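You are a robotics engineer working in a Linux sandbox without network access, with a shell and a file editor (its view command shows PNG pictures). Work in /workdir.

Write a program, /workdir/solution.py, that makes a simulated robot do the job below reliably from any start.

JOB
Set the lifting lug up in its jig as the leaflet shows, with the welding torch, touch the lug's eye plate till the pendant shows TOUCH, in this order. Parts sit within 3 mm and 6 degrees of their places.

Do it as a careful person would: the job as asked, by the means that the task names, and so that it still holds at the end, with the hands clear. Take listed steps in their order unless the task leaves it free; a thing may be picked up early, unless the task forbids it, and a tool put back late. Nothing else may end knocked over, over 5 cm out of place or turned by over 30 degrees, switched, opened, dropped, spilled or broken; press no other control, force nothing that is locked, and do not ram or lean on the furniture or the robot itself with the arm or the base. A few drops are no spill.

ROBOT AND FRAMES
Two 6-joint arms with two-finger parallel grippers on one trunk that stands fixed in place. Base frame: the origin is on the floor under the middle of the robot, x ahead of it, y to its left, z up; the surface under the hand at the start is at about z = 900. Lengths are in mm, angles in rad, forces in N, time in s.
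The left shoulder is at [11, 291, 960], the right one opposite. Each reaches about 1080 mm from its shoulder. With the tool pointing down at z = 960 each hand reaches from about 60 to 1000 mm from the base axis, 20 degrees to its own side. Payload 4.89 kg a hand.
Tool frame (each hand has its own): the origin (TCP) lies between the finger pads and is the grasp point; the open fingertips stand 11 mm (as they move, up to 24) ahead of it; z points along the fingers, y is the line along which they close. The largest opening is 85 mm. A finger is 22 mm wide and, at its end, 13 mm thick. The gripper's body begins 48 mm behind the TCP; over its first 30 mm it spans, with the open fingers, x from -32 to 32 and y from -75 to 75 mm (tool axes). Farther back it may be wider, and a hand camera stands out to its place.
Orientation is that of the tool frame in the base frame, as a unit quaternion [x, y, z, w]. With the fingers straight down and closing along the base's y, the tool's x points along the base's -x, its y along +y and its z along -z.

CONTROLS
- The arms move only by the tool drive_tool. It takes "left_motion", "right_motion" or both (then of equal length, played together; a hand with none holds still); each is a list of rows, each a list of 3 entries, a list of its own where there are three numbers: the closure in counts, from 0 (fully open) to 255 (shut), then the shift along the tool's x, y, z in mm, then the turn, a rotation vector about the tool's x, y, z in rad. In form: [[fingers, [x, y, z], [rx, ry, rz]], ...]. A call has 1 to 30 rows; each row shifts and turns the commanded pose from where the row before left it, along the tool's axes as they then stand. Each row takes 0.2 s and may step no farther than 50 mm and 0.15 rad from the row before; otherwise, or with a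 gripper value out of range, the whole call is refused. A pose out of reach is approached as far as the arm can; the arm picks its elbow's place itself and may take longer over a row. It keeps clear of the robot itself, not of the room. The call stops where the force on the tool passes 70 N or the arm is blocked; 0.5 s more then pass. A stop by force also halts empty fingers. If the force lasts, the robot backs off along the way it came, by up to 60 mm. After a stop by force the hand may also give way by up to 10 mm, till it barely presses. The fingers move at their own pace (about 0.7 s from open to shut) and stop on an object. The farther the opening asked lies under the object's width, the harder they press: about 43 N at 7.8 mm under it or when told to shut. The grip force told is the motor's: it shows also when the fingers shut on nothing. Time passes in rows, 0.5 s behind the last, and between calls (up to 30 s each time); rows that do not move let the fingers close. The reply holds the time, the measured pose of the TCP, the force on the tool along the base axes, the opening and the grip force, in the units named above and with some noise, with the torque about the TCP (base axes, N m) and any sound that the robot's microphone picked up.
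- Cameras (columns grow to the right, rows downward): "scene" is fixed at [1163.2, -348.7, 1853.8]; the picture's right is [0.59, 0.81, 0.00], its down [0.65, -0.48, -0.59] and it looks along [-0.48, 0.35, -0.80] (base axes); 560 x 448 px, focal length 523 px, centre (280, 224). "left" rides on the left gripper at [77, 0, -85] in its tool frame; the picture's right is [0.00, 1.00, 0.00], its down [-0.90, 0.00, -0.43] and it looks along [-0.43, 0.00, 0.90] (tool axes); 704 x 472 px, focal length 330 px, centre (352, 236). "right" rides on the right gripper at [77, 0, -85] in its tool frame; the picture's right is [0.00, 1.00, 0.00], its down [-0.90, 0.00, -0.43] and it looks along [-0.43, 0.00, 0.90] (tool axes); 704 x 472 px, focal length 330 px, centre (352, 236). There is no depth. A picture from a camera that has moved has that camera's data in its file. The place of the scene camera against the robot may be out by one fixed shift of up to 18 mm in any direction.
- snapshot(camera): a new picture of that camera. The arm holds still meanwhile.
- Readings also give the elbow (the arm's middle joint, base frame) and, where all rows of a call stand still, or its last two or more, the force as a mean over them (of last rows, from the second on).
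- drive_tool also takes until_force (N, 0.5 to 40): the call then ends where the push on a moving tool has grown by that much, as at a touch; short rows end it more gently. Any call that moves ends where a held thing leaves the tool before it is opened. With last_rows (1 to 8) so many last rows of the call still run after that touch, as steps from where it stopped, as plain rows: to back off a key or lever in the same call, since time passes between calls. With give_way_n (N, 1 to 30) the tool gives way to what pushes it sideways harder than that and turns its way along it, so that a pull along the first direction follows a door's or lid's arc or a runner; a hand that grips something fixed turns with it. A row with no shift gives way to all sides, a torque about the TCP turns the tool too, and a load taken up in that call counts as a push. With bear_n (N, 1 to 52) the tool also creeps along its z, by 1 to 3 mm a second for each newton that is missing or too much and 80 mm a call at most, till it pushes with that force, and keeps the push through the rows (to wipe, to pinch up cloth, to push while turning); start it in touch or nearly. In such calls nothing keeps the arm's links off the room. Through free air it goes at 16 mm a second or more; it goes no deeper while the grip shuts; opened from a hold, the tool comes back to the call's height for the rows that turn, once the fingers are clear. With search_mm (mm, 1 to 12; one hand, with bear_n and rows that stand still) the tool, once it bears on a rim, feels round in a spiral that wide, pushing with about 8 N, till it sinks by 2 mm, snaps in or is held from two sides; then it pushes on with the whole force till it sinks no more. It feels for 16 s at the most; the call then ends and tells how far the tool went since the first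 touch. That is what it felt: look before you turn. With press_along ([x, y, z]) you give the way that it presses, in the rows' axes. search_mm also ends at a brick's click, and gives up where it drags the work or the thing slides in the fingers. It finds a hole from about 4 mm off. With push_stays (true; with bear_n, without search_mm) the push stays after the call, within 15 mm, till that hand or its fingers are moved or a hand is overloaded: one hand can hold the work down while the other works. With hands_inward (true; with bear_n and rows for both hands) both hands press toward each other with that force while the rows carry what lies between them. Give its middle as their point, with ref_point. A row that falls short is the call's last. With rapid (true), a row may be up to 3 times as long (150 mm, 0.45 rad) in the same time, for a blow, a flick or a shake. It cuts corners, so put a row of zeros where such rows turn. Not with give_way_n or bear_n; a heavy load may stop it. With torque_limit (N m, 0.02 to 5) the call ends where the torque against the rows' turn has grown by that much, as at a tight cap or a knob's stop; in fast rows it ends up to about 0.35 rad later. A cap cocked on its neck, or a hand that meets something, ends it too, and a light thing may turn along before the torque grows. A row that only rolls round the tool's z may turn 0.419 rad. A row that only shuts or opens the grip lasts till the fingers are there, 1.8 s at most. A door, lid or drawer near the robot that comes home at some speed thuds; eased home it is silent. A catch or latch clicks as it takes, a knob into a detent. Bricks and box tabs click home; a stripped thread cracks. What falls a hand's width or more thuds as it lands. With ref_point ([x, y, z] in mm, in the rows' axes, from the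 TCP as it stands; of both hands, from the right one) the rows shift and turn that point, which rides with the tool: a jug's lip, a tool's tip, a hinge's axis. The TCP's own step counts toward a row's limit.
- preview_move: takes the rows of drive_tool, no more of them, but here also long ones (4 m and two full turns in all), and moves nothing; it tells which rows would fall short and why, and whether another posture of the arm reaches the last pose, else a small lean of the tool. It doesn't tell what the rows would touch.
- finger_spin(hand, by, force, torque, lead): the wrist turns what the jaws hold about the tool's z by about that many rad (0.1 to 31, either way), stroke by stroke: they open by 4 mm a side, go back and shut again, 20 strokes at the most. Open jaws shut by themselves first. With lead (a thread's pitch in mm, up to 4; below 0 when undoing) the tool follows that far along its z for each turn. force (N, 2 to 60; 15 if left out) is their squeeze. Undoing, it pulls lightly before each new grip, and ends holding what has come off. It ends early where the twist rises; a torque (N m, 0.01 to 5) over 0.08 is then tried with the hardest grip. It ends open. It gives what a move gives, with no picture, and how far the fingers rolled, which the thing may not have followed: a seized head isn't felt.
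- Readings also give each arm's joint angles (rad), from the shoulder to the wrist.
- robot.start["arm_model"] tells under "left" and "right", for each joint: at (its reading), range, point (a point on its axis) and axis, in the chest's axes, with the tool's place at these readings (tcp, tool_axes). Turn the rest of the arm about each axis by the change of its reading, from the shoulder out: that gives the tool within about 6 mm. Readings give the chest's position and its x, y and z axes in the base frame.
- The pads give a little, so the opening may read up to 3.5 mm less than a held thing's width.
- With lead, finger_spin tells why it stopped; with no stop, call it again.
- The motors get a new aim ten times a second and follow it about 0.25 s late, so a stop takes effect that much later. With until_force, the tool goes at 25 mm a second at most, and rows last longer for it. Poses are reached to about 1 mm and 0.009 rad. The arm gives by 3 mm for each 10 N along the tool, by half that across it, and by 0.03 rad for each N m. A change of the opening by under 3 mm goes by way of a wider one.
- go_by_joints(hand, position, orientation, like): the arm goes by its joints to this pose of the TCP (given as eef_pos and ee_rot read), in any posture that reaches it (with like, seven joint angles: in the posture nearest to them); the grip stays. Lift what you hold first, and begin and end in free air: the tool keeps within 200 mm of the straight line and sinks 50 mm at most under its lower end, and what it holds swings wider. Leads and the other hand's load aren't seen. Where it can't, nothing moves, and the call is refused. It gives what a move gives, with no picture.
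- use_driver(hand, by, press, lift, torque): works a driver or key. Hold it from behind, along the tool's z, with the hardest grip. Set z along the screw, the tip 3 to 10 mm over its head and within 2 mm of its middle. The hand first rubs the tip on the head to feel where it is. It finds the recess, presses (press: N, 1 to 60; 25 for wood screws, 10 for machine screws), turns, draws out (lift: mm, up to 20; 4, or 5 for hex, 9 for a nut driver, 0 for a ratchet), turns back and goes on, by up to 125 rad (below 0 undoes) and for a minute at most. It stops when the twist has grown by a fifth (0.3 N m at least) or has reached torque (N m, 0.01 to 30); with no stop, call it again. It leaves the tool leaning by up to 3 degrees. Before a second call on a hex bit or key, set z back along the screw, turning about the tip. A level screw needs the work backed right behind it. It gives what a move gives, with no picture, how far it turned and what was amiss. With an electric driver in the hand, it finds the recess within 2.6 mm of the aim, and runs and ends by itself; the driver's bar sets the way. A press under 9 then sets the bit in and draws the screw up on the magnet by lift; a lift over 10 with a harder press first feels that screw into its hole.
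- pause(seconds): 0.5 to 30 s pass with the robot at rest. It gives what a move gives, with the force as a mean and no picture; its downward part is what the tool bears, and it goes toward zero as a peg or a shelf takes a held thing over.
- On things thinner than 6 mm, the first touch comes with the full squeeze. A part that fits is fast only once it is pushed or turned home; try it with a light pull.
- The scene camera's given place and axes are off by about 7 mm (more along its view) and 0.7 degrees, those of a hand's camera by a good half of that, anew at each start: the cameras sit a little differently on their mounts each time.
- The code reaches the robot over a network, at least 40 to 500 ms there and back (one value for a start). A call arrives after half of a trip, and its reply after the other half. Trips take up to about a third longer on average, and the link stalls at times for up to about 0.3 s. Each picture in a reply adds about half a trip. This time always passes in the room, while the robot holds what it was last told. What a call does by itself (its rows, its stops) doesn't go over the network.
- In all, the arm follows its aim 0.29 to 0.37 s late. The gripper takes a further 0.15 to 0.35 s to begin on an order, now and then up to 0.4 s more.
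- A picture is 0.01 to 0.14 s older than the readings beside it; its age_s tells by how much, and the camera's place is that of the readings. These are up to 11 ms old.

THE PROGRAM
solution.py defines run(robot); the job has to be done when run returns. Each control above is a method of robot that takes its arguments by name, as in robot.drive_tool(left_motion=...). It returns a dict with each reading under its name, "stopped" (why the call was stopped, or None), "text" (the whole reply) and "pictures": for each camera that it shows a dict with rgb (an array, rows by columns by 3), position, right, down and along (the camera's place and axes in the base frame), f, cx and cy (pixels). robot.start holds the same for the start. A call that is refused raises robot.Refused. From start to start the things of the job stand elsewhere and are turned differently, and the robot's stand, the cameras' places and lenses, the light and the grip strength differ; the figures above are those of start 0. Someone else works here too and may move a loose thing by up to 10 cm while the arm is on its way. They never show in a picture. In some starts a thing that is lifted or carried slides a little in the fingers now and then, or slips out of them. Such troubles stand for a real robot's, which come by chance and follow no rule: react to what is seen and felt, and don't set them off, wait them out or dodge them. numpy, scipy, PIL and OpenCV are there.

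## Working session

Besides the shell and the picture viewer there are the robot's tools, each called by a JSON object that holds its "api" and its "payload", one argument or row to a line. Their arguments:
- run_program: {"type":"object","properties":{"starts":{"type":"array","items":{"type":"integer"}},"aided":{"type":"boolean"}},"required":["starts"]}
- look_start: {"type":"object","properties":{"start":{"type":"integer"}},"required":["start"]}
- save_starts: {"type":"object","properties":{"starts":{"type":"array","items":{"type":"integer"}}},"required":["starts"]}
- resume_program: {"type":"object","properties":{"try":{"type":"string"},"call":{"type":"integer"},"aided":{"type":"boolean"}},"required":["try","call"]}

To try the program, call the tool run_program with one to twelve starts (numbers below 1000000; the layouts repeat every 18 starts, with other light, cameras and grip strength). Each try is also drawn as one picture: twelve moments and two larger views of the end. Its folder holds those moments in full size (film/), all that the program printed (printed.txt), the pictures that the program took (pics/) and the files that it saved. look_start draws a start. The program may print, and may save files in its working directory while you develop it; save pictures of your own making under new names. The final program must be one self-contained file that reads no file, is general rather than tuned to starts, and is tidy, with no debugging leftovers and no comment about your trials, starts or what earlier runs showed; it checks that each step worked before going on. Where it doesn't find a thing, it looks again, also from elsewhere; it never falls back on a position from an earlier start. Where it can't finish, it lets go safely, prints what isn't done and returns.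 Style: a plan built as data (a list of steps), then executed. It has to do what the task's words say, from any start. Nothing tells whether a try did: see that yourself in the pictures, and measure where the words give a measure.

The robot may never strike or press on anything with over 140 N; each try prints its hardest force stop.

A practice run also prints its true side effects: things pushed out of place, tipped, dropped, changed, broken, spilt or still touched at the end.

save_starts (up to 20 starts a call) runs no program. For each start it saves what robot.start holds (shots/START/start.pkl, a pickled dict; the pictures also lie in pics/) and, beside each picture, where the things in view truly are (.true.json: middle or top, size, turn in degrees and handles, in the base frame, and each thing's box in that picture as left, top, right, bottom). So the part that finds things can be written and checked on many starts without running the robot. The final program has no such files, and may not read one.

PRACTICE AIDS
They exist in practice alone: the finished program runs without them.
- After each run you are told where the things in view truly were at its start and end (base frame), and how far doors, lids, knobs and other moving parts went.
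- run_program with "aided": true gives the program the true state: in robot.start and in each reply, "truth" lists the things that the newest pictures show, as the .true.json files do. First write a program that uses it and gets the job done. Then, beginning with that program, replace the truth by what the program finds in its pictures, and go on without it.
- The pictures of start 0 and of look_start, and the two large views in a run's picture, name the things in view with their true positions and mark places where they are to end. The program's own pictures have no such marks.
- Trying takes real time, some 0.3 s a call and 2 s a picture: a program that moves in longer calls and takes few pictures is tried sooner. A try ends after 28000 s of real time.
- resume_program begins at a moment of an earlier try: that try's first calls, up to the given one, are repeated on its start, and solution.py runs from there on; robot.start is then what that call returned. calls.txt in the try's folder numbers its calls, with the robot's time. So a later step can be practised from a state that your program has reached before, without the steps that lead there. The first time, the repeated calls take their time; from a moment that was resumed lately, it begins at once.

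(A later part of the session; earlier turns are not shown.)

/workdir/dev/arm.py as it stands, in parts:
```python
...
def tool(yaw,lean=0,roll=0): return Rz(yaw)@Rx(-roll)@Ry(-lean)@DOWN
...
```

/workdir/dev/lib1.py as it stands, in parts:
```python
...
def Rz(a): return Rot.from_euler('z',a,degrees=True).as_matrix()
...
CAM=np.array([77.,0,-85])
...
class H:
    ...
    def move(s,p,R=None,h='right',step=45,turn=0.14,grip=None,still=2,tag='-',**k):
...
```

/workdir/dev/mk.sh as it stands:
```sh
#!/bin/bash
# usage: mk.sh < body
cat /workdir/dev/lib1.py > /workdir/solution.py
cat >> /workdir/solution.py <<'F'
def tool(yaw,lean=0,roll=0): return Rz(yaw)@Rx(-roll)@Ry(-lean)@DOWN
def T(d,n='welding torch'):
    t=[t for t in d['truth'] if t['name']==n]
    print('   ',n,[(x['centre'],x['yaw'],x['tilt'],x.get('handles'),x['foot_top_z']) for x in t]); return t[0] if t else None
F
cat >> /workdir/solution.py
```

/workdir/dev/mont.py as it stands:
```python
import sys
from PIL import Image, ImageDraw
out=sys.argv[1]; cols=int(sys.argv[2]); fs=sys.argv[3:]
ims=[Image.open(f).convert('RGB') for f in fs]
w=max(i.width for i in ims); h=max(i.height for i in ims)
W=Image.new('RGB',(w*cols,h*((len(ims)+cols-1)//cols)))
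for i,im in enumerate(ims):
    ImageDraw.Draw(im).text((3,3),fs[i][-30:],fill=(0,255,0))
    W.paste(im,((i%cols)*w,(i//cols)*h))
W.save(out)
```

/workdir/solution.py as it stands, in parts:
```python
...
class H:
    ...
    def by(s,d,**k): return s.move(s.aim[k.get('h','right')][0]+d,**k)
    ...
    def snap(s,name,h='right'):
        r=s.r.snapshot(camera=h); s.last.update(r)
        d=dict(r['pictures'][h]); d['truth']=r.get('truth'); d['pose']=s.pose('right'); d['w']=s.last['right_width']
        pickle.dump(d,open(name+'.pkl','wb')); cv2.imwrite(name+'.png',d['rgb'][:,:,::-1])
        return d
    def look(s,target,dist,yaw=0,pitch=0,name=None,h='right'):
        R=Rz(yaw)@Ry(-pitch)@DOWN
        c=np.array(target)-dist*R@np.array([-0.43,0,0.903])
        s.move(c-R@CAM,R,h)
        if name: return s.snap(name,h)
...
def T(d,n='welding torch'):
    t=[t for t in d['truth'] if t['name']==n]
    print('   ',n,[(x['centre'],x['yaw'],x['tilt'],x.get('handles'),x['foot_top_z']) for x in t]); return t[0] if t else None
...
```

{"api": "resume_program", "payload": {
  "try": "010_start3",
  "call": 115,
  "aided": true
}}

```text
start 3: the program ran to its end; ended at 275 s after 28 calls; force stops 0; side effects: none; picture: runs/018_start3/film.png
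truly, at the start (base frame, mm): lug jig middle [535.0, 115.0, 946.0], turned -90.0 degrees; slotted pad middle [456.0, -146.0, 912.0], turned -179.0 degrees; eye plate middle [583.0, -205.0, 949.0], turned -90.0 degrees; gusset middle [583.0, -52.0, 929.0], turned 0.0 degrees; gusset middle [583.0, -112.0, 929.0], turned 0.0 degrees; locating pin middle [511.0, -215.0, 930.0], turned -90.0 degrees; welding torch middle [904.0, 188.0, 917.0], turned 118.0 degrees; parts board middle [535.0, -150.0, 915.0], turned -90.0 degrees; arc enable button middle [682.0, -224.0, 961.0], slid to -0.0 (shut 0.0, open 2.0); clear button middle [683.0, -259.0, 963.0], slid to -0.0 (shut 0.0, open 2.0)
truly, at the end (base frame, mm): lug jig middle [535.0, 115.0, 946.0], turned -90.0 degrees; slotted pad middle [525.0, 115.0, 920.0], turned 90.0 degrees; eye plate middle [526.0, 114.0, 955.0], turned -90.0 degrees; gusset middle [541.0, 114.0, 936.0], turned 0.0 degrees; gusset middle [510.0, 114.0, 936.0], turned 180.0 degrees; locating pin middle [548.0, 115.0, 972.0], turned -89.0 degrees; welding torch middle [705.0, 168.0, 1061.0], turned 77.0 degrees; torch trigger middle [714.0, 165.0, 1064.0], turned to -0.0 degrees (shut 0.0, open 9.0); torch nozzle middle [563.0, 101.0, 1057.0], turned 77.0 degrees; upright steel tab middle [732.0, 245.0, 929.0], turned -90.0 degrees; red welding magnet middle [780.0, 282.0, 943.0], turned 0.0 degrees; steel base plate middle [691.0, 253.0, 905.0], turned -90.0 degrees; short stop pin middle [679.0, 370.0, 910.0], turned -90.0 degrees; parts board middle [534.0, -150.0, 915.0], turned -90.0 degrees; arc enable button middle [682.0, -224.0, 961.0], slid to -0.0 (shut 0.0, open 2.0); welding pliers middle [890.0, 530.0, 1007.0], turned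 -13.0 degrees
truly, parts that move: arc enable button slides from 0 (shut) to 2 (open) mm: -0 at the start, -0 to -0 on the way, -0 at the end; clear button slides from 0 (shut) to 2 (open) mm: -0 at the start, -0 to -0 on the way, -0 at the end; voltage trim knob turns from -90 (shut) to 90 (open) degrees: -0 at the start, -0 to -0 on the way, -0 at the end; pendant power switch turns from -12 (shut) to 12 (open) degrees: 12 at the start, 12 to 12 on the way, 12 at the end; gas test button slides from 0 (shut) to 2 (open) mm: -0 at the start, -0 to -0 on the way, -0 at the end; wire jog button slides from 0 (shut) to 2 (open) mm: -0 at the start, -0 to -0 on the way, -0 at the end; jog direction switch turns from -12 (shut) to 12 (open) degrees: -12 at the start, -12 to -12 on the way, -12 at the end; emergency stop button slides from 0 (shut) to 5 (open) mm: 0 at the start, 0 to 0 on the way, 0 at the end
wait [ 717.4  238.1 1305.3] e [-32.6   8.1   5.3] [-0.08 -0.14 -0.09] F [0.6, -0.1, 0.1] M [0.01, -0.01, 0.0] w 85.1 0.0  
grip [887.5  71.2 930.6] e [-1.47  2.59  1.95] [ 0.09  0.14 -0.15] F [0.3, 0.86, 1.71] M [0.0, 0.03, -0.11] w 18.2 39.2  
go [833.   59.3 971.3] e [-2.06  0.07 -0.7 ] [ 0.03  0.08 -0.15] F [1.8, 2.51, -4.97] M [-0.03, 0.12, 0.43] w 18.2 39.0  
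go [ 764.6   51.  1041.7] e [-1.4  -0.02 -0.63] [-0.2   0.02 -0.7 ] F [4.22, 2.86, -6.84] M [-0.17, 0.13, 0.17] w 18.0 38.5  
go [ 677.8   52.8 1100.4] e [ 1.74  0.04 -1.68] [-0.1  -0.56 -1.74] F [11.36, 3.81, -8.99] M [-0.1, -0.23, -0.5] w 18.0 39.0  
go [ 556.7   83.8 1119.9] e [ 0.88 -0.21 -1.74] [-0.21 -0.09 -0.93] F [10.78, 2.54, -8.83] M [-0.02, -0.01, -0.04] w 18.0 38.8  
    welding torch [([637.0, 148.0, 1062.0], 80.0, 86, [[697.0, 149.0, 1051.0]], [991.0, 1133.0])]
F [ 0.8   0.48 -0.36]
(array([ 0.12,  0.63,  0.95,  1.35,  1.4 , -0.64]), np.float64(726.4239108206779)) (array([ 0.17,  0.53,  0.96,  1.49,  1.57, -0.69]), np.float64(724.515784708473))
pre [ 731.8  166.  1108. ] e [-0.88 -4.16  3.65] [0.05 0.12 0.26] F [0.13, -0.45, -0.73] M [-0.02, -0.02, -0.02] w 85.1 0.0  
down [ 716.4  156.8 1048.3] e [-1.85 -4.8   1.56] [0.08 0.01 0.26] F [-0.06, -0.16, -0.29] M [-0.01, 0.02, -0.01] w 85.1 0.0  
grip [ 715.9  156.9 1047.9] e [-2.35 -4.7   1.16] [0.02 0.22 0.25] F [-0.69, 1.64, 0.29] M [-0.18, -0.37, -0.01] w 37.6 38.5  
[12.0, -0.5, -8.2]
grip [ 559.3   83.1 1119.1] e [ 3.48 -0.91 -2.54] [ 0.04 -0.12 -1.83] F [0.75, 0.13, -1.29] M [0.01, 0.04, -0.04] w 59.9 0.0  
left [9.2, 2.4, -4.5] [0.26, -0.13, 0.36]
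    welding torch [([640.0, 145.0, 1044.0], 77.0, 93, [[701.0, 147.0, 1043.0]], [992.0, 1096.0])]
over [ 779.8  185.3 1076.8] e [-1.46 -0.98 -5.48] [0.36 1.36 1.14] F [2.72, 1.79, -9.36] M [0.19, 0.51, 0.59] w 35.3 37.1  
    welding torch [([705.0, 168.0, 1061.0], 77.0, 103, [[765.0, 173.0, 1071.0]], [982.0, 1140.0])]
    torch nozzle [([563.0, 100.0, 1056.0], 77.0, 103, None, [1036.0, 1077.0])]
    welding torch [([705.0, 168.0, 1061.0], 77.0, 103, [[765.0, 173.0, 1071.0]], [982.0, 1140.0])]
```

```bash
cd /workdir/runs/018_start3; python3 ../../dev/mont.py /tmp/m.png 3 s0.png l1.png h1.png s1.png h2.png s2.png
```

```text
(no output)
```

View /tmp/m.png

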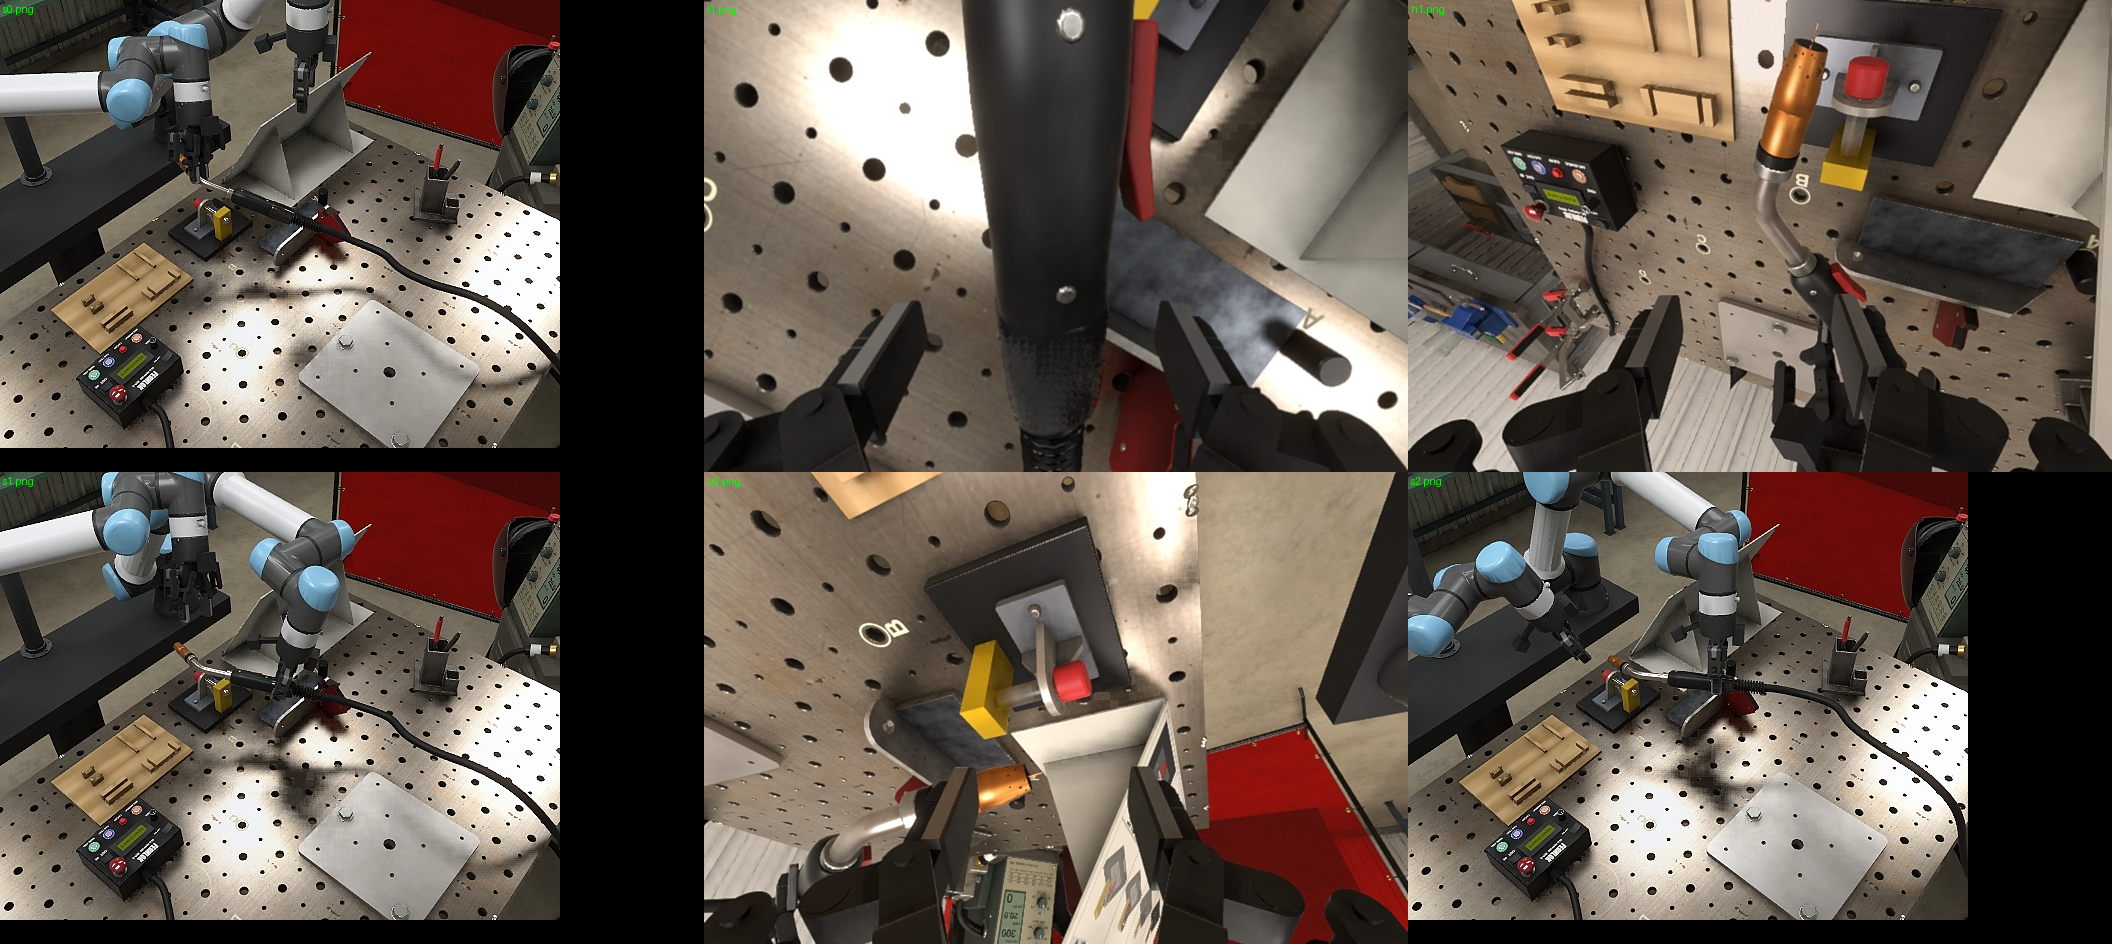

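```bash
cd /workdir; cp solution.py dev/exp_handover.py; tail -3 runs/018_start3/calls.txt; dev/mk.sh <<'E'
def run(robot):
    h=H(robot); h.grip['left']=255; L=dict(h='left')
    h.look([526,114,975],190,85,30)
    h.by([-17,9,-30],step=8,still=3,tag='go',**L); T(h.snap('h0'),'torch nozzle')
    def touch(n):
        for i in range(2):
            r=h.by([0,0,-25],step=1.2,still=0,until_force=2,tag='touch',**L); print(r.get('sound'))
            d=h.snap(f'{n}{i}'); t=T(d,'torch nozzle'); h.snap(f's{n}{i}','scene')
            if t and t['centre'][2]<1011: break
        r=robot.pause(seconds=2); print(r.get('sound'),r['left_mean force']); h.snap(f's{n}2','scene')
    touch('a')
    h.by([0,0,12],step=5,tag='up',**L); h.snap('sa3','scene'); h.by([13,0,0],step=5,still=3,tag='back',**L)
    touch('b')
    h.by([0,0,15],step=5,tag='up',**L); h.snap('sb3','scene'); robot.pause(seconds=8); h.snap('sb4','scene')
E
```

```text
141 274.0 s drive_tool
142 274.3 s snapshot
143 274.6 s snapshot
```

{"api": "resume_program", "payload": {
  "try": "018_start3",
  "call": 143,
  "aided": true
}}

```text
start 3: the program ran to its end; ended at 313 s after 20 calls; force stops 0; side effects: none; picture: runs/019_start3/film.png
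truly, at the start (base frame, mm): lug jig middle [535.0, 115.0, 946.0], turned -90.0 degrees; slotted pad middle [456.0, -146.0, 912.0], turned -179.0 degrees; eye plate middle [583.0, -205.0, 949.0], turned -90.0 degrees; gusset middle [583.0, -52.0, 929.0], turned 0.0 degrees; gusset middle [583.0, -112.0, 929.0], turned 0.0 degrees; locating pin middle [511.0, -215.0, 930.0], turned -90.0 degrees; welding torch middle [904.0, 188.0, 917.0], turned 118.0 degrees; parts board middle [535.0, -150.0, 915.0], turned -90.0 degrees; arc enable button middle [682.0, -224.0, 961.0], slid to -0.0 (shut 0.0, open 2.0); clear button middle [683.0, -259.0, 963.0], slid to -0.0 (shut 0.0, open 2.0)
truly, at the end (base frame, mm): lug jig middle [535.0, 115.0, 946.0], turned -90.0 degrees; slotted pad middle [525.0, 115.0, 920.0], turned 90.0 degrees; eye plate middle [525.0, 115.0, 955.0], turned -90.0 degrees; gusset middle [541.0, 114.0, 936.0], turned 0.0 degrees; gusset middle [510.0, 114.0, 936.0], turned 180.0 degrees; locating pin middle [548.0, 115.0, 972.0], turned -90.0 degrees; welding torch middle [702.0, 177.0, 1016.0], turned 75.0 degrees; torch nozzle middle [558.0, 113.0, 1012.0], turned 76.0 degrees; torch trigger middle [711.0, 173.0, 1019.0], turned to -0.0 degrees (shut 0.0, open 9.0); upright steel tab middle [732.0, 245.0, 929.0], turned -90.0 degrees; red welding magnet middle [780.0, 282.0, 943.0], turned 0.0 degrees; steel base plate middle [691.0, 253.0, 905.0], turned -90.0 degrees; short stop pin middle [679.0, 370.0, 910.0], turned -90.0 degrees; parts board middle [534.0, -150.0, 915.0], turned -90.0 degrees; arc enable button middle [682.0, -224.0, 961.0], slid to -0.0 (shut 0.0, open 2.0); voltage trim knob middle [722.0, -214.0, 971.0], turned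 to -0.0 degrees (shut -90.0, open 90.0)
truly, parts that move: arc enable button slides from 0 (shut) to 2 (open) mm: -0 at the start, -0 to -0 on the way, -0 at the end; clear button slides from 0 (shut) to 2 (open) mm: -0 at the start, -0 to -0 on the way, -0 at the end; voltage trim knob turns from -90 (shut) to 90 (open) degrees: -0 at the start, -0 to -0 on the way, -0 at the end; pendant power switch turns from -12 (shut) to 12 (open) degrees: 12 at the start, 12 to 12 on the way, 12 at the end; gas test button slides from 0 (shut) to 2 (open) mm: -0 at the start, -0 to -0 on the way, -0 at the end; wire jog button slides from 0 (shut) to 2 (open) mm: -0 at the start, -0 to -0 on the way, -0 at the end; jog direction switch turns from -12 (shut) to 12 (open) degrees: -12 at the start, -12 to -12 on the way, -12 at the end; emergency stop button slides from 0 (shut) to 5 (open) mm: 0 at the start, 0 to 0 on the way, 0 at the end
go [ 763.9  194.1 1048.8] e [ 1.  -0.3  2.2] [-0.06 -0.18 -0.21] F [3.94, 1.37, -9.38] M [0.23, 0.42, 0.48] w 35.1 38.8  
    torch nozzle [([545.0, 113.0, 1026.0], 76.0, 104, None, [1006.0, 1047.0])]
touch [ 764.4  193.3 1025.4] e [ 1.5 -1.1  3.8] [-0.21  0.46  0.87] F [3.1, 0.8, -7.7] M [0.14, 0.36, 0.61] w 35.1 38.6 stopped in row 21 (left hand): the force on the tool changed by as much as was asked; the commanded pose now lies on the row's line, as far along as the tool got 
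None
    torch nozzle [([546.0, 111.0, 1008.0], 77.0, 102, None, [988.0, 1028.0])]
None [3.39, 1.0, -6.96]
up [ 765.   193.6 1037.2] e [ 0.6  0.3 -0.2] [ 0.09 -0.94 -0.68] F [3.73, 1.69, -9.14] M [0.19, 0.29, 0.6] w 35.1 38.7  
back [ 777.6  193.2 1038.4] e [ 0.2 -0.1  1. ] [ 0.09 -0.94 -0.68] F [2.96, 1.51, -9.45] M [0.22, 0.34, 0.62] w 35.1 39.2  
touch [ 776.9  193.2 1020.9] e [-0.5 -0.1  8.5] [ 0.02 -0.89 -0.18] F [3.6, 1.4, -9.3] M [0.23, 0.28, 0.57] w 35.1 38.8 stopped in row 21 (left hand): the force on the tool changed by as much as was asked; the commanded pose now lies on the row's line, as far along as the tool got 
None
    torch nozzle [([558.0, 112.0, 1001.0], 77.0, 103, None, [981.0, 1022.0])]
None [3.01, 1.65, -9.01]
up [ 778.1  191.8 1031.2] e [ 1.2 -1.4 -4.7] [ 0.12  0.19 -0.52] F [3.45, 1.72, -9.07] M [0.2, 0.37, 0.62] w 35.1 38.8
```

```bash
cd /workdir/runs/019_start3; cat > /tmp/a.py <<'E'
from PIL import Image, ImageDraw
import glob
W=Image.new('RGB',(704,472))
for i,f in enumerate(sorted(glob.glob('s??.png'))):
    im=Image.open(f).crop((110,340,155,380)).resize((176,156),Image.BICUBIC); ImageDraw.Draw(im).text((2,140),f); W.paste(im,(i%4*176,i//4*157))
W.save('/tmp/p.png')
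E
python3 /tmp/a.py; python3 ../../dev/mont.py /tmp/m.png 3 $(ls a?.png | tail -1) $(ls b?.png | tail -1) /tmp/p.png
```

```text
(no output)
```

View /tmp/m.png

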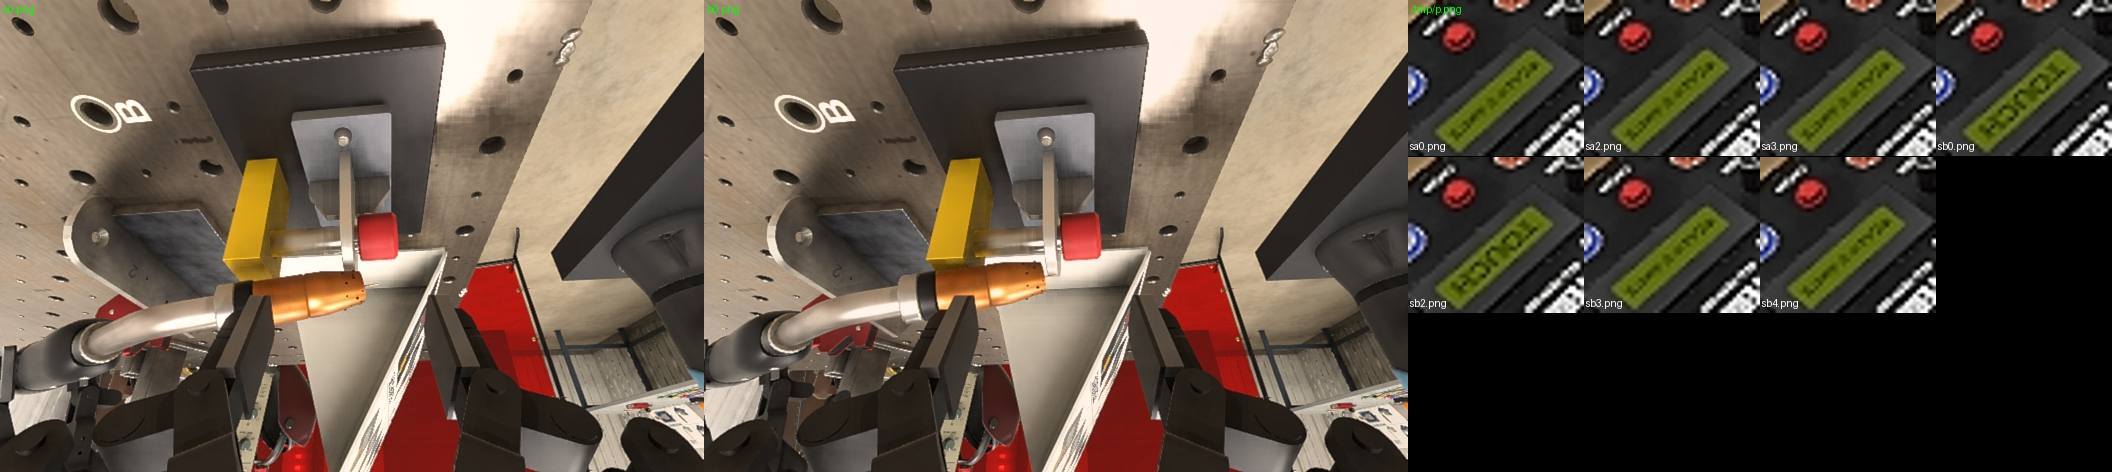

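```bash
cd /workdir
python3 - <<'E'
import pickle,numpy as np
for s in range(18):
    d=pickle.load(open(f'shots/{s}/start.pkl','rb'))
    print(s,d['left_eef_pos'],d['left_ee_rot'],d['right_eef_pos'],d['right_ee_rot'],np.round(d['pictures']['scene']['position']))
print({k:v for k,v in d['pictures']['right'].items() if k!='rgb'}); print(d.keys())
E
dev/mk.sh <<'E'
def run(robot):
    h=H(robot); K={}
    def view(name,t,dist,yaw,tilt):
        R=tool(yaw,tilt-13); c=np.array(t,float)-dist*R@np.array([-0.225,0,0.974])
        y0=np.degrees(np.arctan2(*(-h.aim['right'][1][1::-1,0])))
        if abs(y0-yaw)>170: h.move(h.aim['right'][0],tool((y0+yaw)/2))
        h.move(c-R@CAM,R); d=h.snap(name); os.remove(name+'.png')
        for t in d['truth']: K[t['name']]=t
    p=h.aim['left'][0]; h.move([p[0],p[1],1350],h='left'); h.move([330,560,1350],tool(0),h='left')
    p=h.aim['right'][0]; h.move([p[0],p[1],max(p[2],1280)])
    h.snap('scene','scene')
    view('s1',[500,-120,900],480,0,0); view('s2',[800,-50,900],480,20,20); view('s3',[500,230,900],500,90,30)
    J=np.array(K['lug jig']['centre']); J[2]=920; B=np.array(K['parts board']['centre']); P=K['slotted pad']['centre']
    view('j1',J,230,90,15); view('j2',J,230,-30,20)
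    view('b1',B,280,0,0); view('p1',P,220,-100,25); view('p2',P,220,20,20)
    N=np.array(K['welding torch']['handles'][0])+Rz(73)@[-170,25,0]
    view('t1',N,230,30,30); view('l1',K['control pendant']['centre'],230,0,10)
E
```

```text
0 [457.8, 124.0, 1187.5] [0.0, 1.0, 0.0, 0.0] [398.3, -257.0, 1275.6] [0.0, 1.0, 0.0, 0.001] [1163. -349. 1854.]
1 [440.3, 175.6, 1241.3] [0.0, 1.0, 0.0, 0.0] [502.1, -249.4, 1226.0] [0.0, 1.0, 0.0, 0.0] [1310.  763. 1734.]
2 [371.6, 111.4, 1261.9] [0.0, 1.0, 0.0, 0.0] [415.4, -228.8, 1259.6] [0.0, 1.0, 0.0, 0.0] [1594. -672. 1805.]
3 [360.2, 144.2, 1275.0] [0.0, 1.0, 0.0, 0.0] [373.3, -106.2, 1240.3] [0.0, 1.0, 0.0, 0.0] [1357. -569. 1977.]
4 [367.1, 125.7, 1261.0] [0.0, 1.0, 0.0, 0.0] [431.2, -196.8, 1238.4] [0.0, 1.0, 0.0, 0.0] [1218.  748. 1660.]
5 [443.4, 167.6, 1254.8] [0.0, 1.0, 0.0, 0.0] [434.0, -191.4, 1262.7] [0.0, 1.0, 0.0, 0.0] [1207. 1210. 1769.]
6 [570.1, 282.1, 1170.1] [0.0, 1.0, 0.0, 0.0] [458.9, -120.7, 1191.3] [0.0, 1.0, 0.0, 0.001] [1322. -466. 2102.]
7 [442.4, 170.7, 1211.3] [0.0, 1.0, 0.0, 0.0] [485.4, -280.6, 1189.4] [0.0, 1.0, 0.0, 0.0] [1251. -505. 2157.]
8 [504.5, 244.4, 1224.2] [0.0, 1.0, 0.0, 0.0] [457.3, -126.3, 1185.5] [0.0, 1.0, 0.0, 0.001] [1059.  937. 1663.]
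9 [358.3, 149.2, 1270.6] [0.0, 1.0, 0.0, 0.0] [444.8, -164.3, 1249.4] [0.0, 1.0, 0.0, 0.0] [1103.  616. 1877.]
10 [375.7, 96.6, 1228.3] [0.0, 1.0, 0.0, 0.0] [458.4, -322.2, 1261.9] [0.0, 1.0, 0.0, 0.0] [1144. -563. 1651.]
11 [507.3, 238.5, 1224.3] [0.0, 1.0, 0.0, 0.0] [442.0, -172.6, 1218.0] [0.0, 1.0, 0.0, 0.001] [1063.  804. 1779.]
12 [418.7, 223.1, 1270.3] [0.0, 1.0, 0.0, 0.0] [455.3, -133.0, 1207.3] [0.0, 1.0, 0.0, 0.001] [1163. -533. 1636.]
13 [422.5, 215.6, 1262.7] [0.0, 1.0, 0.0, 0.0] [378.2, -87.1, 1226.3] [0.0, 1.0, 0.0, 0.0] [1115. -375. 1705.]
14 [431.7, 196.3, 1263.3] [0.0, 1.0, 0.0, 0.0] [455.2, -132.9, 1208.3] [0.0, 1.0, 0.0, 0.001] [1225. -533. 1592.]
15 [364.2, 133.9, 1269.8] [0.0, 1.0, 0.0, 0.0] [531.4, -177.6, 1180.9] [0.0, 1.0, 0.0, 0.0] [1154.  907. 2127.]
16 [535.6, 165.1, 1177.8] [0.0, 1.0, 0.0, 0.0] [462.8, -316.5, 1243.8] [0.0, 1.0, 0.0, 0.0] [1157.  686. 1701.]
17 [487.5, 276.9, 1210.4] [0.0, 1.0, 0.0, 0.0] [456.9, -127.4, 1193.5] [0.0, 1.0, 0.0, 0.001] [1017.  830. 1784.]
{'position': array([ 379.8, -127.4, 1278.4]), 'right': array([-0.002 ,  1.    ,  0.0012]), 'down': array([0.9028, 0.0012, 0.4301]), 'along': array([ 0.4301,  0.002 , -0.9028]), 'f': 329.6, 'cx': 352.0, 'cy': 236.0, 'age_s': 0.014}
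dict_keys(['stopped', 'text', 'time', 'left_eef_pos', 'left_ee_rot', 'left_contact_force', 'left_moment', 'left_width', 'left_grasp_force', 'left_joint angles', 'left_elbow', 'right_eef_pos', 'right_ee_rot', 'right_contact_force', 'right_moment', 'right_width', 'right_grasp_force', 'right_joint angles', 'right_elbow', 'chest position', 'chest axes', 'pictures', 'arm_model'])
```

{"api": "run_program", "payload": {
  "starts": [18,19,20,24,25,27,28,29,30,31,32,34],
  "aided": true
}}

```text
start 18: the program ran to its end; ended at 37 s after 24 calls; force stops 0; side effects: none; picture: runs/020_start18/film.png
truly, at the start (base frame, mm): lug jig middle [435.0, 15.0, 946.0], turned -90.0 degrees; slotted pad middle [390.0, -227.0, 918.0], turned -76.0 degrees; eye plate middle [483.0, -305.0, 949.0], turned -90.0 degrees; gusset middle [483.0, -152.0, 929.0], turned 0.0 degrees; gusset middle [483.0, -212.0, 929.0], turned 0.0 degrees; locating pin middle [411.0, -314.0, 930.0], turned -90.0 degrees; welding torch middle [804.0, 88.0, 917.0], turned 118.0 degrees; arc enable button middle [582.0, -324.0, 961.0], slid to -0.0 (shut 0.0, open 2.0); clear button middle [583.0, -359.0, 963.0], slid to -0.0 (shut 0.0, open 2.0); voltage trim knob middle [622.0, -314.0, 971.0], turned to -0.0 degrees (shut -90.0, open 90.0); gas test button middle [585.0, -394.0, 961.0], slid to -0.0 (shut 0.0, open 2.0); wire jog button middle [586.0, -429.0, 961.0], slid to -0.0 (shut 0.0, open 2.0); parts board middle [435.0, -250.0, 915.0], turned -90.0 degrees; pendant power switch middle [662.0, -314.0, 964.0], turned to 12.0 degrees (shut -12.0, open 12.0); jog direction switch middle [627.0, -430.0, 964.0], turned to -12.0 degrees (shut -12.0, open 12.0); control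 pendant middle [631.0, -375.0, 933.0], turned -88.0 degrees
truly, at the end (base frame, mm): lug jig middle [435.0, 15.0, 946.0], turned -90.0 degrees; slotted pad middle [390.0, -227.0, 918.0], turned -76.0 degrees; gusset middle [483.0, -152.0, 929.0], turned 0.0 degrees; gusset middle [483.0, -212.0, 929.0], turned 0.0 degrees; locating pin middle [411.0, -314.0, 930.0], turned -90.0 degrees; welding torch middle [804.0, 88.0, 917.0], turned 118.0 degrees; emergency stop button middle [662.0, -429.0, 979.0], slid to 0.0 (shut 0.0, open 5.0); pendant power switch middle [662.0, -314.0, 964.0], turned to 12.0 degrees (shut -12.0, open 12.0); voltage trim knob middle [622.0, -314.0, 971.0], turned to -0.0 degrees (shut -90.0, open 90.0); jog direction switch middle [627.0, -430.0, 964.0], turned to -12.0 degrees (shut -12.0, open 12.0); clear button middle [583.0, -359.0, 963.0], slid to -0.0 (shut 0.0, open 2.0); gas test button middle [585.0, -394.0, 961.0], slid to -0.0 (shut 0.0, open 2.0); control pendant middle [631.0, -375.0, 933.0], turned -88.0 degrees; wire jog button middle [586.0, -429.0, 961.0], slid to -0.0 (shut 0.0, open 2.0); arc enable button middle [582.0, -324.0, 961.0], slid to -0.0 (shut 0.0, open 2.0); low bench clamp pad middle [909.0, -399.0, 988.0], turned to -0.0 degrees (shut -25.0, open 35.0)
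truly, parts that move: arc enable button slides from 0 (shut) to 2 (open) mm: -0 at the start, -0 to -0 on the way, -0 at the end; clear button slides from 0 (shut) to 2 (open) mm: -0 at the start, -0 to -0 on the way, -0 at the end; voltage trim knob turns from -90 (shut) to 90 (open) degrees: -0 at the start, -0 to -0 on the way, -0 at the end; gas test button slides from 0 (shut) to 2 (open) mm: -0 at the start, -0 to -0 on the way, -0 at the end; wire jog button slides from 0 (shut) to 2 (open) mm: -0 at the start, -0 to -0 on the way, -0 at the end; pendant power switch turns from -12 (shut) to 12 (open) degrees: 12 at the start, 12 to 12 on the way, 12 at the end; jog direction switch turns from -12 (shut) to 12 (open) degrees: -12 at the start, -12 to -12 on the way, -12 at the end; emergency stop button slides from 0 (shut) to 5 (open) mm: 0 at the start, 0 to 0 on the way, 0 at the end

start 19: the program ran to its end; ended at 46 s after 24 calls; force stops 0; side effects: none; picture: runs/020_start19/film.png
truly, at the start (base frame, mm): lug jig middle [585.0, 115.0, 946.0], turned -90.0 degrees; slotted pad middle [538.0, -36.0, 917.0], turned 65.0 degrees; eye plate middle [633.0, -205.0, 949.0], turned -90.0 degrees; gusset middle [633.0, -52.0, 929.0], turned 0.0 degrees; gusset middle [633.0, -112.0, 929.0], turned 0.0 degrees; locating pin middle [561.0, -215.0, 930.0], turned -90.0 degrees; welding torch middle [954.0, 188.0, 917.0], turned 118.0 degrees; leaflet middle [582.0, 455.0, 1033.0], turned -90.0 degrees; steel base plate middle [741.0, 253.0, 905.0], turned -90.0 degrees; upright steel tab middle [782.0, 245.0, 929.0], turned -90.0 degrees; short stop pin middle [729.0, 370.0, 910.0], turned -90.0 degrees; red welding magnet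 middle [830.0, 282.0, 943.0], turned 0.0 degrees; parts board middle [585.0, -150.0, 915.0], turned -90.0 degrees
truly, at the end (base frame, mm): lug jig middle [585.0, 115.0, 946.0], turned -90.0 degrees; slotted pad middle [538.0, -36.0, 917.0], turned 65.0 degrees; eye plate middle [633.0, -205.0, 949.0], turned -90.0 degrees; gusset middle [633.0, -52.0, 929.0], turned 0.0 degrees; gusset middle [633.0, -112.0, 929.0], turned 0.0 degrees; locating pin middle [561.0, -215.0, 930.0], turned -90.0 degrees; welding torch middle [954.0, 188.0, 917.0], turned 118.0 degrees; emergency stop button middle [812.0, -329.0, 979.0], slid to 0.0 (shut 0.0, open 5.0); pendant power switch middle [812.0, -214.0, 964.0], turned to 12.0 degrees (shut -12.0, open 12.0); voltage trim knob middle [772.0, -214.0, 971.0], turned to -0.0 degrees (shut -90.0, open 90.0); jog direction switch middle [777.0, -331.0, 964.0], turned to -12.0 degrees (shut -12.0, open 12.0); clear button middle [733.0, -259.0, 963.0], slid to -0.0 (shut 0.0, open 2.0); gas test button middle [735.0, -294.0, 961.0], slid to -0.0 (shut 0.0, open 2.0); wire jog button middle [736.0, -329.0, 961.0], slid to -0.0 (shut 0.0, open 2.0); control pendant middle [781.0, -275.0, 933.0], turned -88.0 degrees; arc enable button middle [732.0, -224.0, 961.0], slid to -0.0 (shut 0.0, open 2.0)
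truly, parts that move: arc enable button slides from 0 (shut) to 2 (open) mm: -0 at the start, -0 to -0 on the way, -0 at the end; voltage trim knob turns from -90 (shut) to 90 (open) degrees: -0 at the start, -0 to -0 on the way, -0 at the end; clear button slides from 0 (shut) to 2 (open) mm: -0 at the start, -0 to -0 on the way, -0 at the end; gas test button slides from 0 (shut) to 2 (open) mm: -0 at the start, -0 to -0 on the way, -0 at the end; pendant power switch turns from -12 (shut) to 12 (open) degrees: 12 at the start, 12 to 12 on the way, 12 at the end; wire jog button slides from 0 (shut) to 2 (open) mm: -0 at the start, -0 to -0 on the way, -0 at the end; jog direction switch turns from -12 (shut) to 12 (open) degrees: -12 at the start, -12 to -12 on the way, -12 at the end; emergency stop button slides from 0 (shut) to 5 (open) mm: 0 at the start, 0 to 0 on the way, 0 at the end

start 20: the program ran to its end; ended at 40 s after 24 calls; force stops 0; side effects: none; picture: runs/020_start20/film.png
truly, at the start (base frame, mm): lug jig middle [585.0, 15.0, 946.0], turned -90.0 degrees; slotted pad middle [514.0, -153.0, 920.0], turned 179.0 degrees; eye plate middle [633.0, -305.0, 949.0], turned -90.0 degrees; gusset middle [633.0, -152.0, 929.0], turned 0.0 degrees; gusset middle [633.0, -212.0, 929.0], turned 0.0 degrees; locating pin middle [561.0, -315.0, 930.0], turned -90.0 degrees; welding torch middle [954.0, 88.0, 917.0], turned 118.0 degrees; parts board middle [585.0, -250.0, 915.0], turned -90.0 degrees; arc enable button middle [732.0, -324.0, 961.0], slid to -0.0 (shut 0.0, open 2.0); clear button middle [733.0, -359.0, 963.0], slid to -0.0 (shut 0.0, open 2.0); voltage trim knob middle [772.0, -314.0, 971.0], turned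 to -0.0 degrees (shut -90.0, open 90.0); gas test button middle [735.0, -394.0, 961.0], slid to -0.0 (shut 0.0, open 2.0); wire jog button middle [736.0, -429.0, 961.0], slid to -0.0 (shut 0.0, open 2.0); pendant power switch middle [812.0, -314.0, 964.0], turned to 12.0 degrees (shut -12.0, open 12.0); control pendant middle [781.0, -375.0, 933.0], turned -88.0 degrees; jog direction switch middle [777.0, -431.0, 964.0], turned to -12.0 degrees (shut -12.0, open 12.0)
truly, at the end (base frame, mm): lug jig middle [585.0, 15.0, 946.0], turned -90.0 degrees; slotted pad middle [514.0, -153.0, 920.0], turned 179.0 degrees; eye plate middle [633.0, -305.0, 949.0], turned -90.0 degrees; gusset middle [633.0, -152.0, 929.0], turned 0.0 degrees; gusset middle [633.0, -212.0, 929.0], turned 0.0 degrees; locating pin middle [561.0, -315.0, 930.0], turned -90.0 degrees; welding torch middle [954.0, 88.0, 917.0], turned 118.0 degrees; emergency stop button middle [812.0, -429.0, 979.0], slid to 0.0 (shut 0.0, open 5.0); pendant power switch middle [812.0, -314.0, 964.0], turned to 12.0 degrees (shut -12.0, open 12.0); voltage trim knob middle [772.0, -314.0, 971.0], turned to -0.0 degrees (shut -90.0, open 90.0); jog direction switch middle [777.0, -431.0, 964.0], turned to -12.0 degrees (shut -12.0, open 12.0); clear button middle [733.0, -359.0, 963.0], slid to -0.0 (shut 0.0, open 2.0); gas test button middle [735.0, -394.0, 961.0], slid to -0.0 (shut 0.0, open 2.0); control pendant middle [781.0, -375.0, 933.0], turned -88.0 degrees; wire jog button middle [736.0, -429.0, 961.0], slid to -0.0 (shut 0.0, open 2.0); arc enable button middle [732.0, -324.0, 961.0], slid to -0.0 (shut 0.0, open 2.0)
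truly, parts that move: arc enable button slides from 0 (shut) to 2 (open) mm: -0 at the start, -0 to -0 on the way, -0 at the end; clear button slides from 0 (shut) to 2 (open) mm: -0 at the start, -0 to -0 on the way, -0 at the end; voltage trim knob turns from -90 (shut) to 90 (open) degrees: -0 at the start, -0 to -0 on the way, -0 at the end; gas test button slides from 0 (shut) to 2 (open) mm: -0 at the start, -0 to -0 on the way, -0 at the end; wire jog button slides from 0 (shut) to 2 (open) mm: -0 at the start, -0 to -0 on the way, -0 at the end; pendant power switch turns from -12 (shut) to 12 (open) degrees: 12 at the start, 12 to 12 on the way, 12 at the end; jog direction switch turns from -12 (shut) to 12 (open) degrees: -12 at the start, -12 to -12 on the way, -12 at the end; torch trigger turns from 0 (shut) to 9 (open) degrees: -0 at the start, -0 to -0 on the way, -0 at the end

start 24: the program ran to its end; ended at 42 s after 24 calls; force stops 0; side effects: none; picture: runs/020_start24/film.png
truly, at the start (base frame, mm): lug jig middle [545.0, 154.0, 946.0], turned 117.0 degrees; slotted pad middle [472.0, -17.0, 920.0], turned 92.0 degrees; eye plate middle [583.0, -155.0, 949.0], turned -90.0 degrees; gusset middle [583.0, -2.0, 929.0], turned 0.0 degrees; gusset middle [583.0, -62.0, 929.0], turned 0.0 degrees; locating pin middle [511.0, -165.0, 930.0], turned -90.0 degrees; welding torch middle [904.0, 238.0, 917.0], turned 118.0 degrees; arc enable button middle [682.0, -174.0, 961.0], slid to -0.0 (shut 0.0, open 2.0); clear button middle [683.0, -209.0, 963.0], slid to -0.0 (shut 0.0, open 2.0); gas test button middle [685.0, -244.0, 961.0], slid to -0.0 (shut 0.0, open 2.0); voltage trim knob middle [722.0, -164.0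, 971.0], turned to -0.0 degrees (shut -90.0, open 90.0); wire jog button middle [686.0, -279.0, 961.0], slid to -0.0 (shut 0.0, open 2.0); parts board middle [535.0, -100.0, 915.0], turned -90.0 degrees; jog direction switch middle [727.0, -281.0, 964.0], turned to -12.0 degrees (shut -12.0, open 12.0); control pendant middle [731.0, -225.0, 933.0], turned -88.0 degrees; pendant power switch middle [762.0, -164.0, 964.0], turned to 12.0 degrees (shut -12.0, open 12.0)
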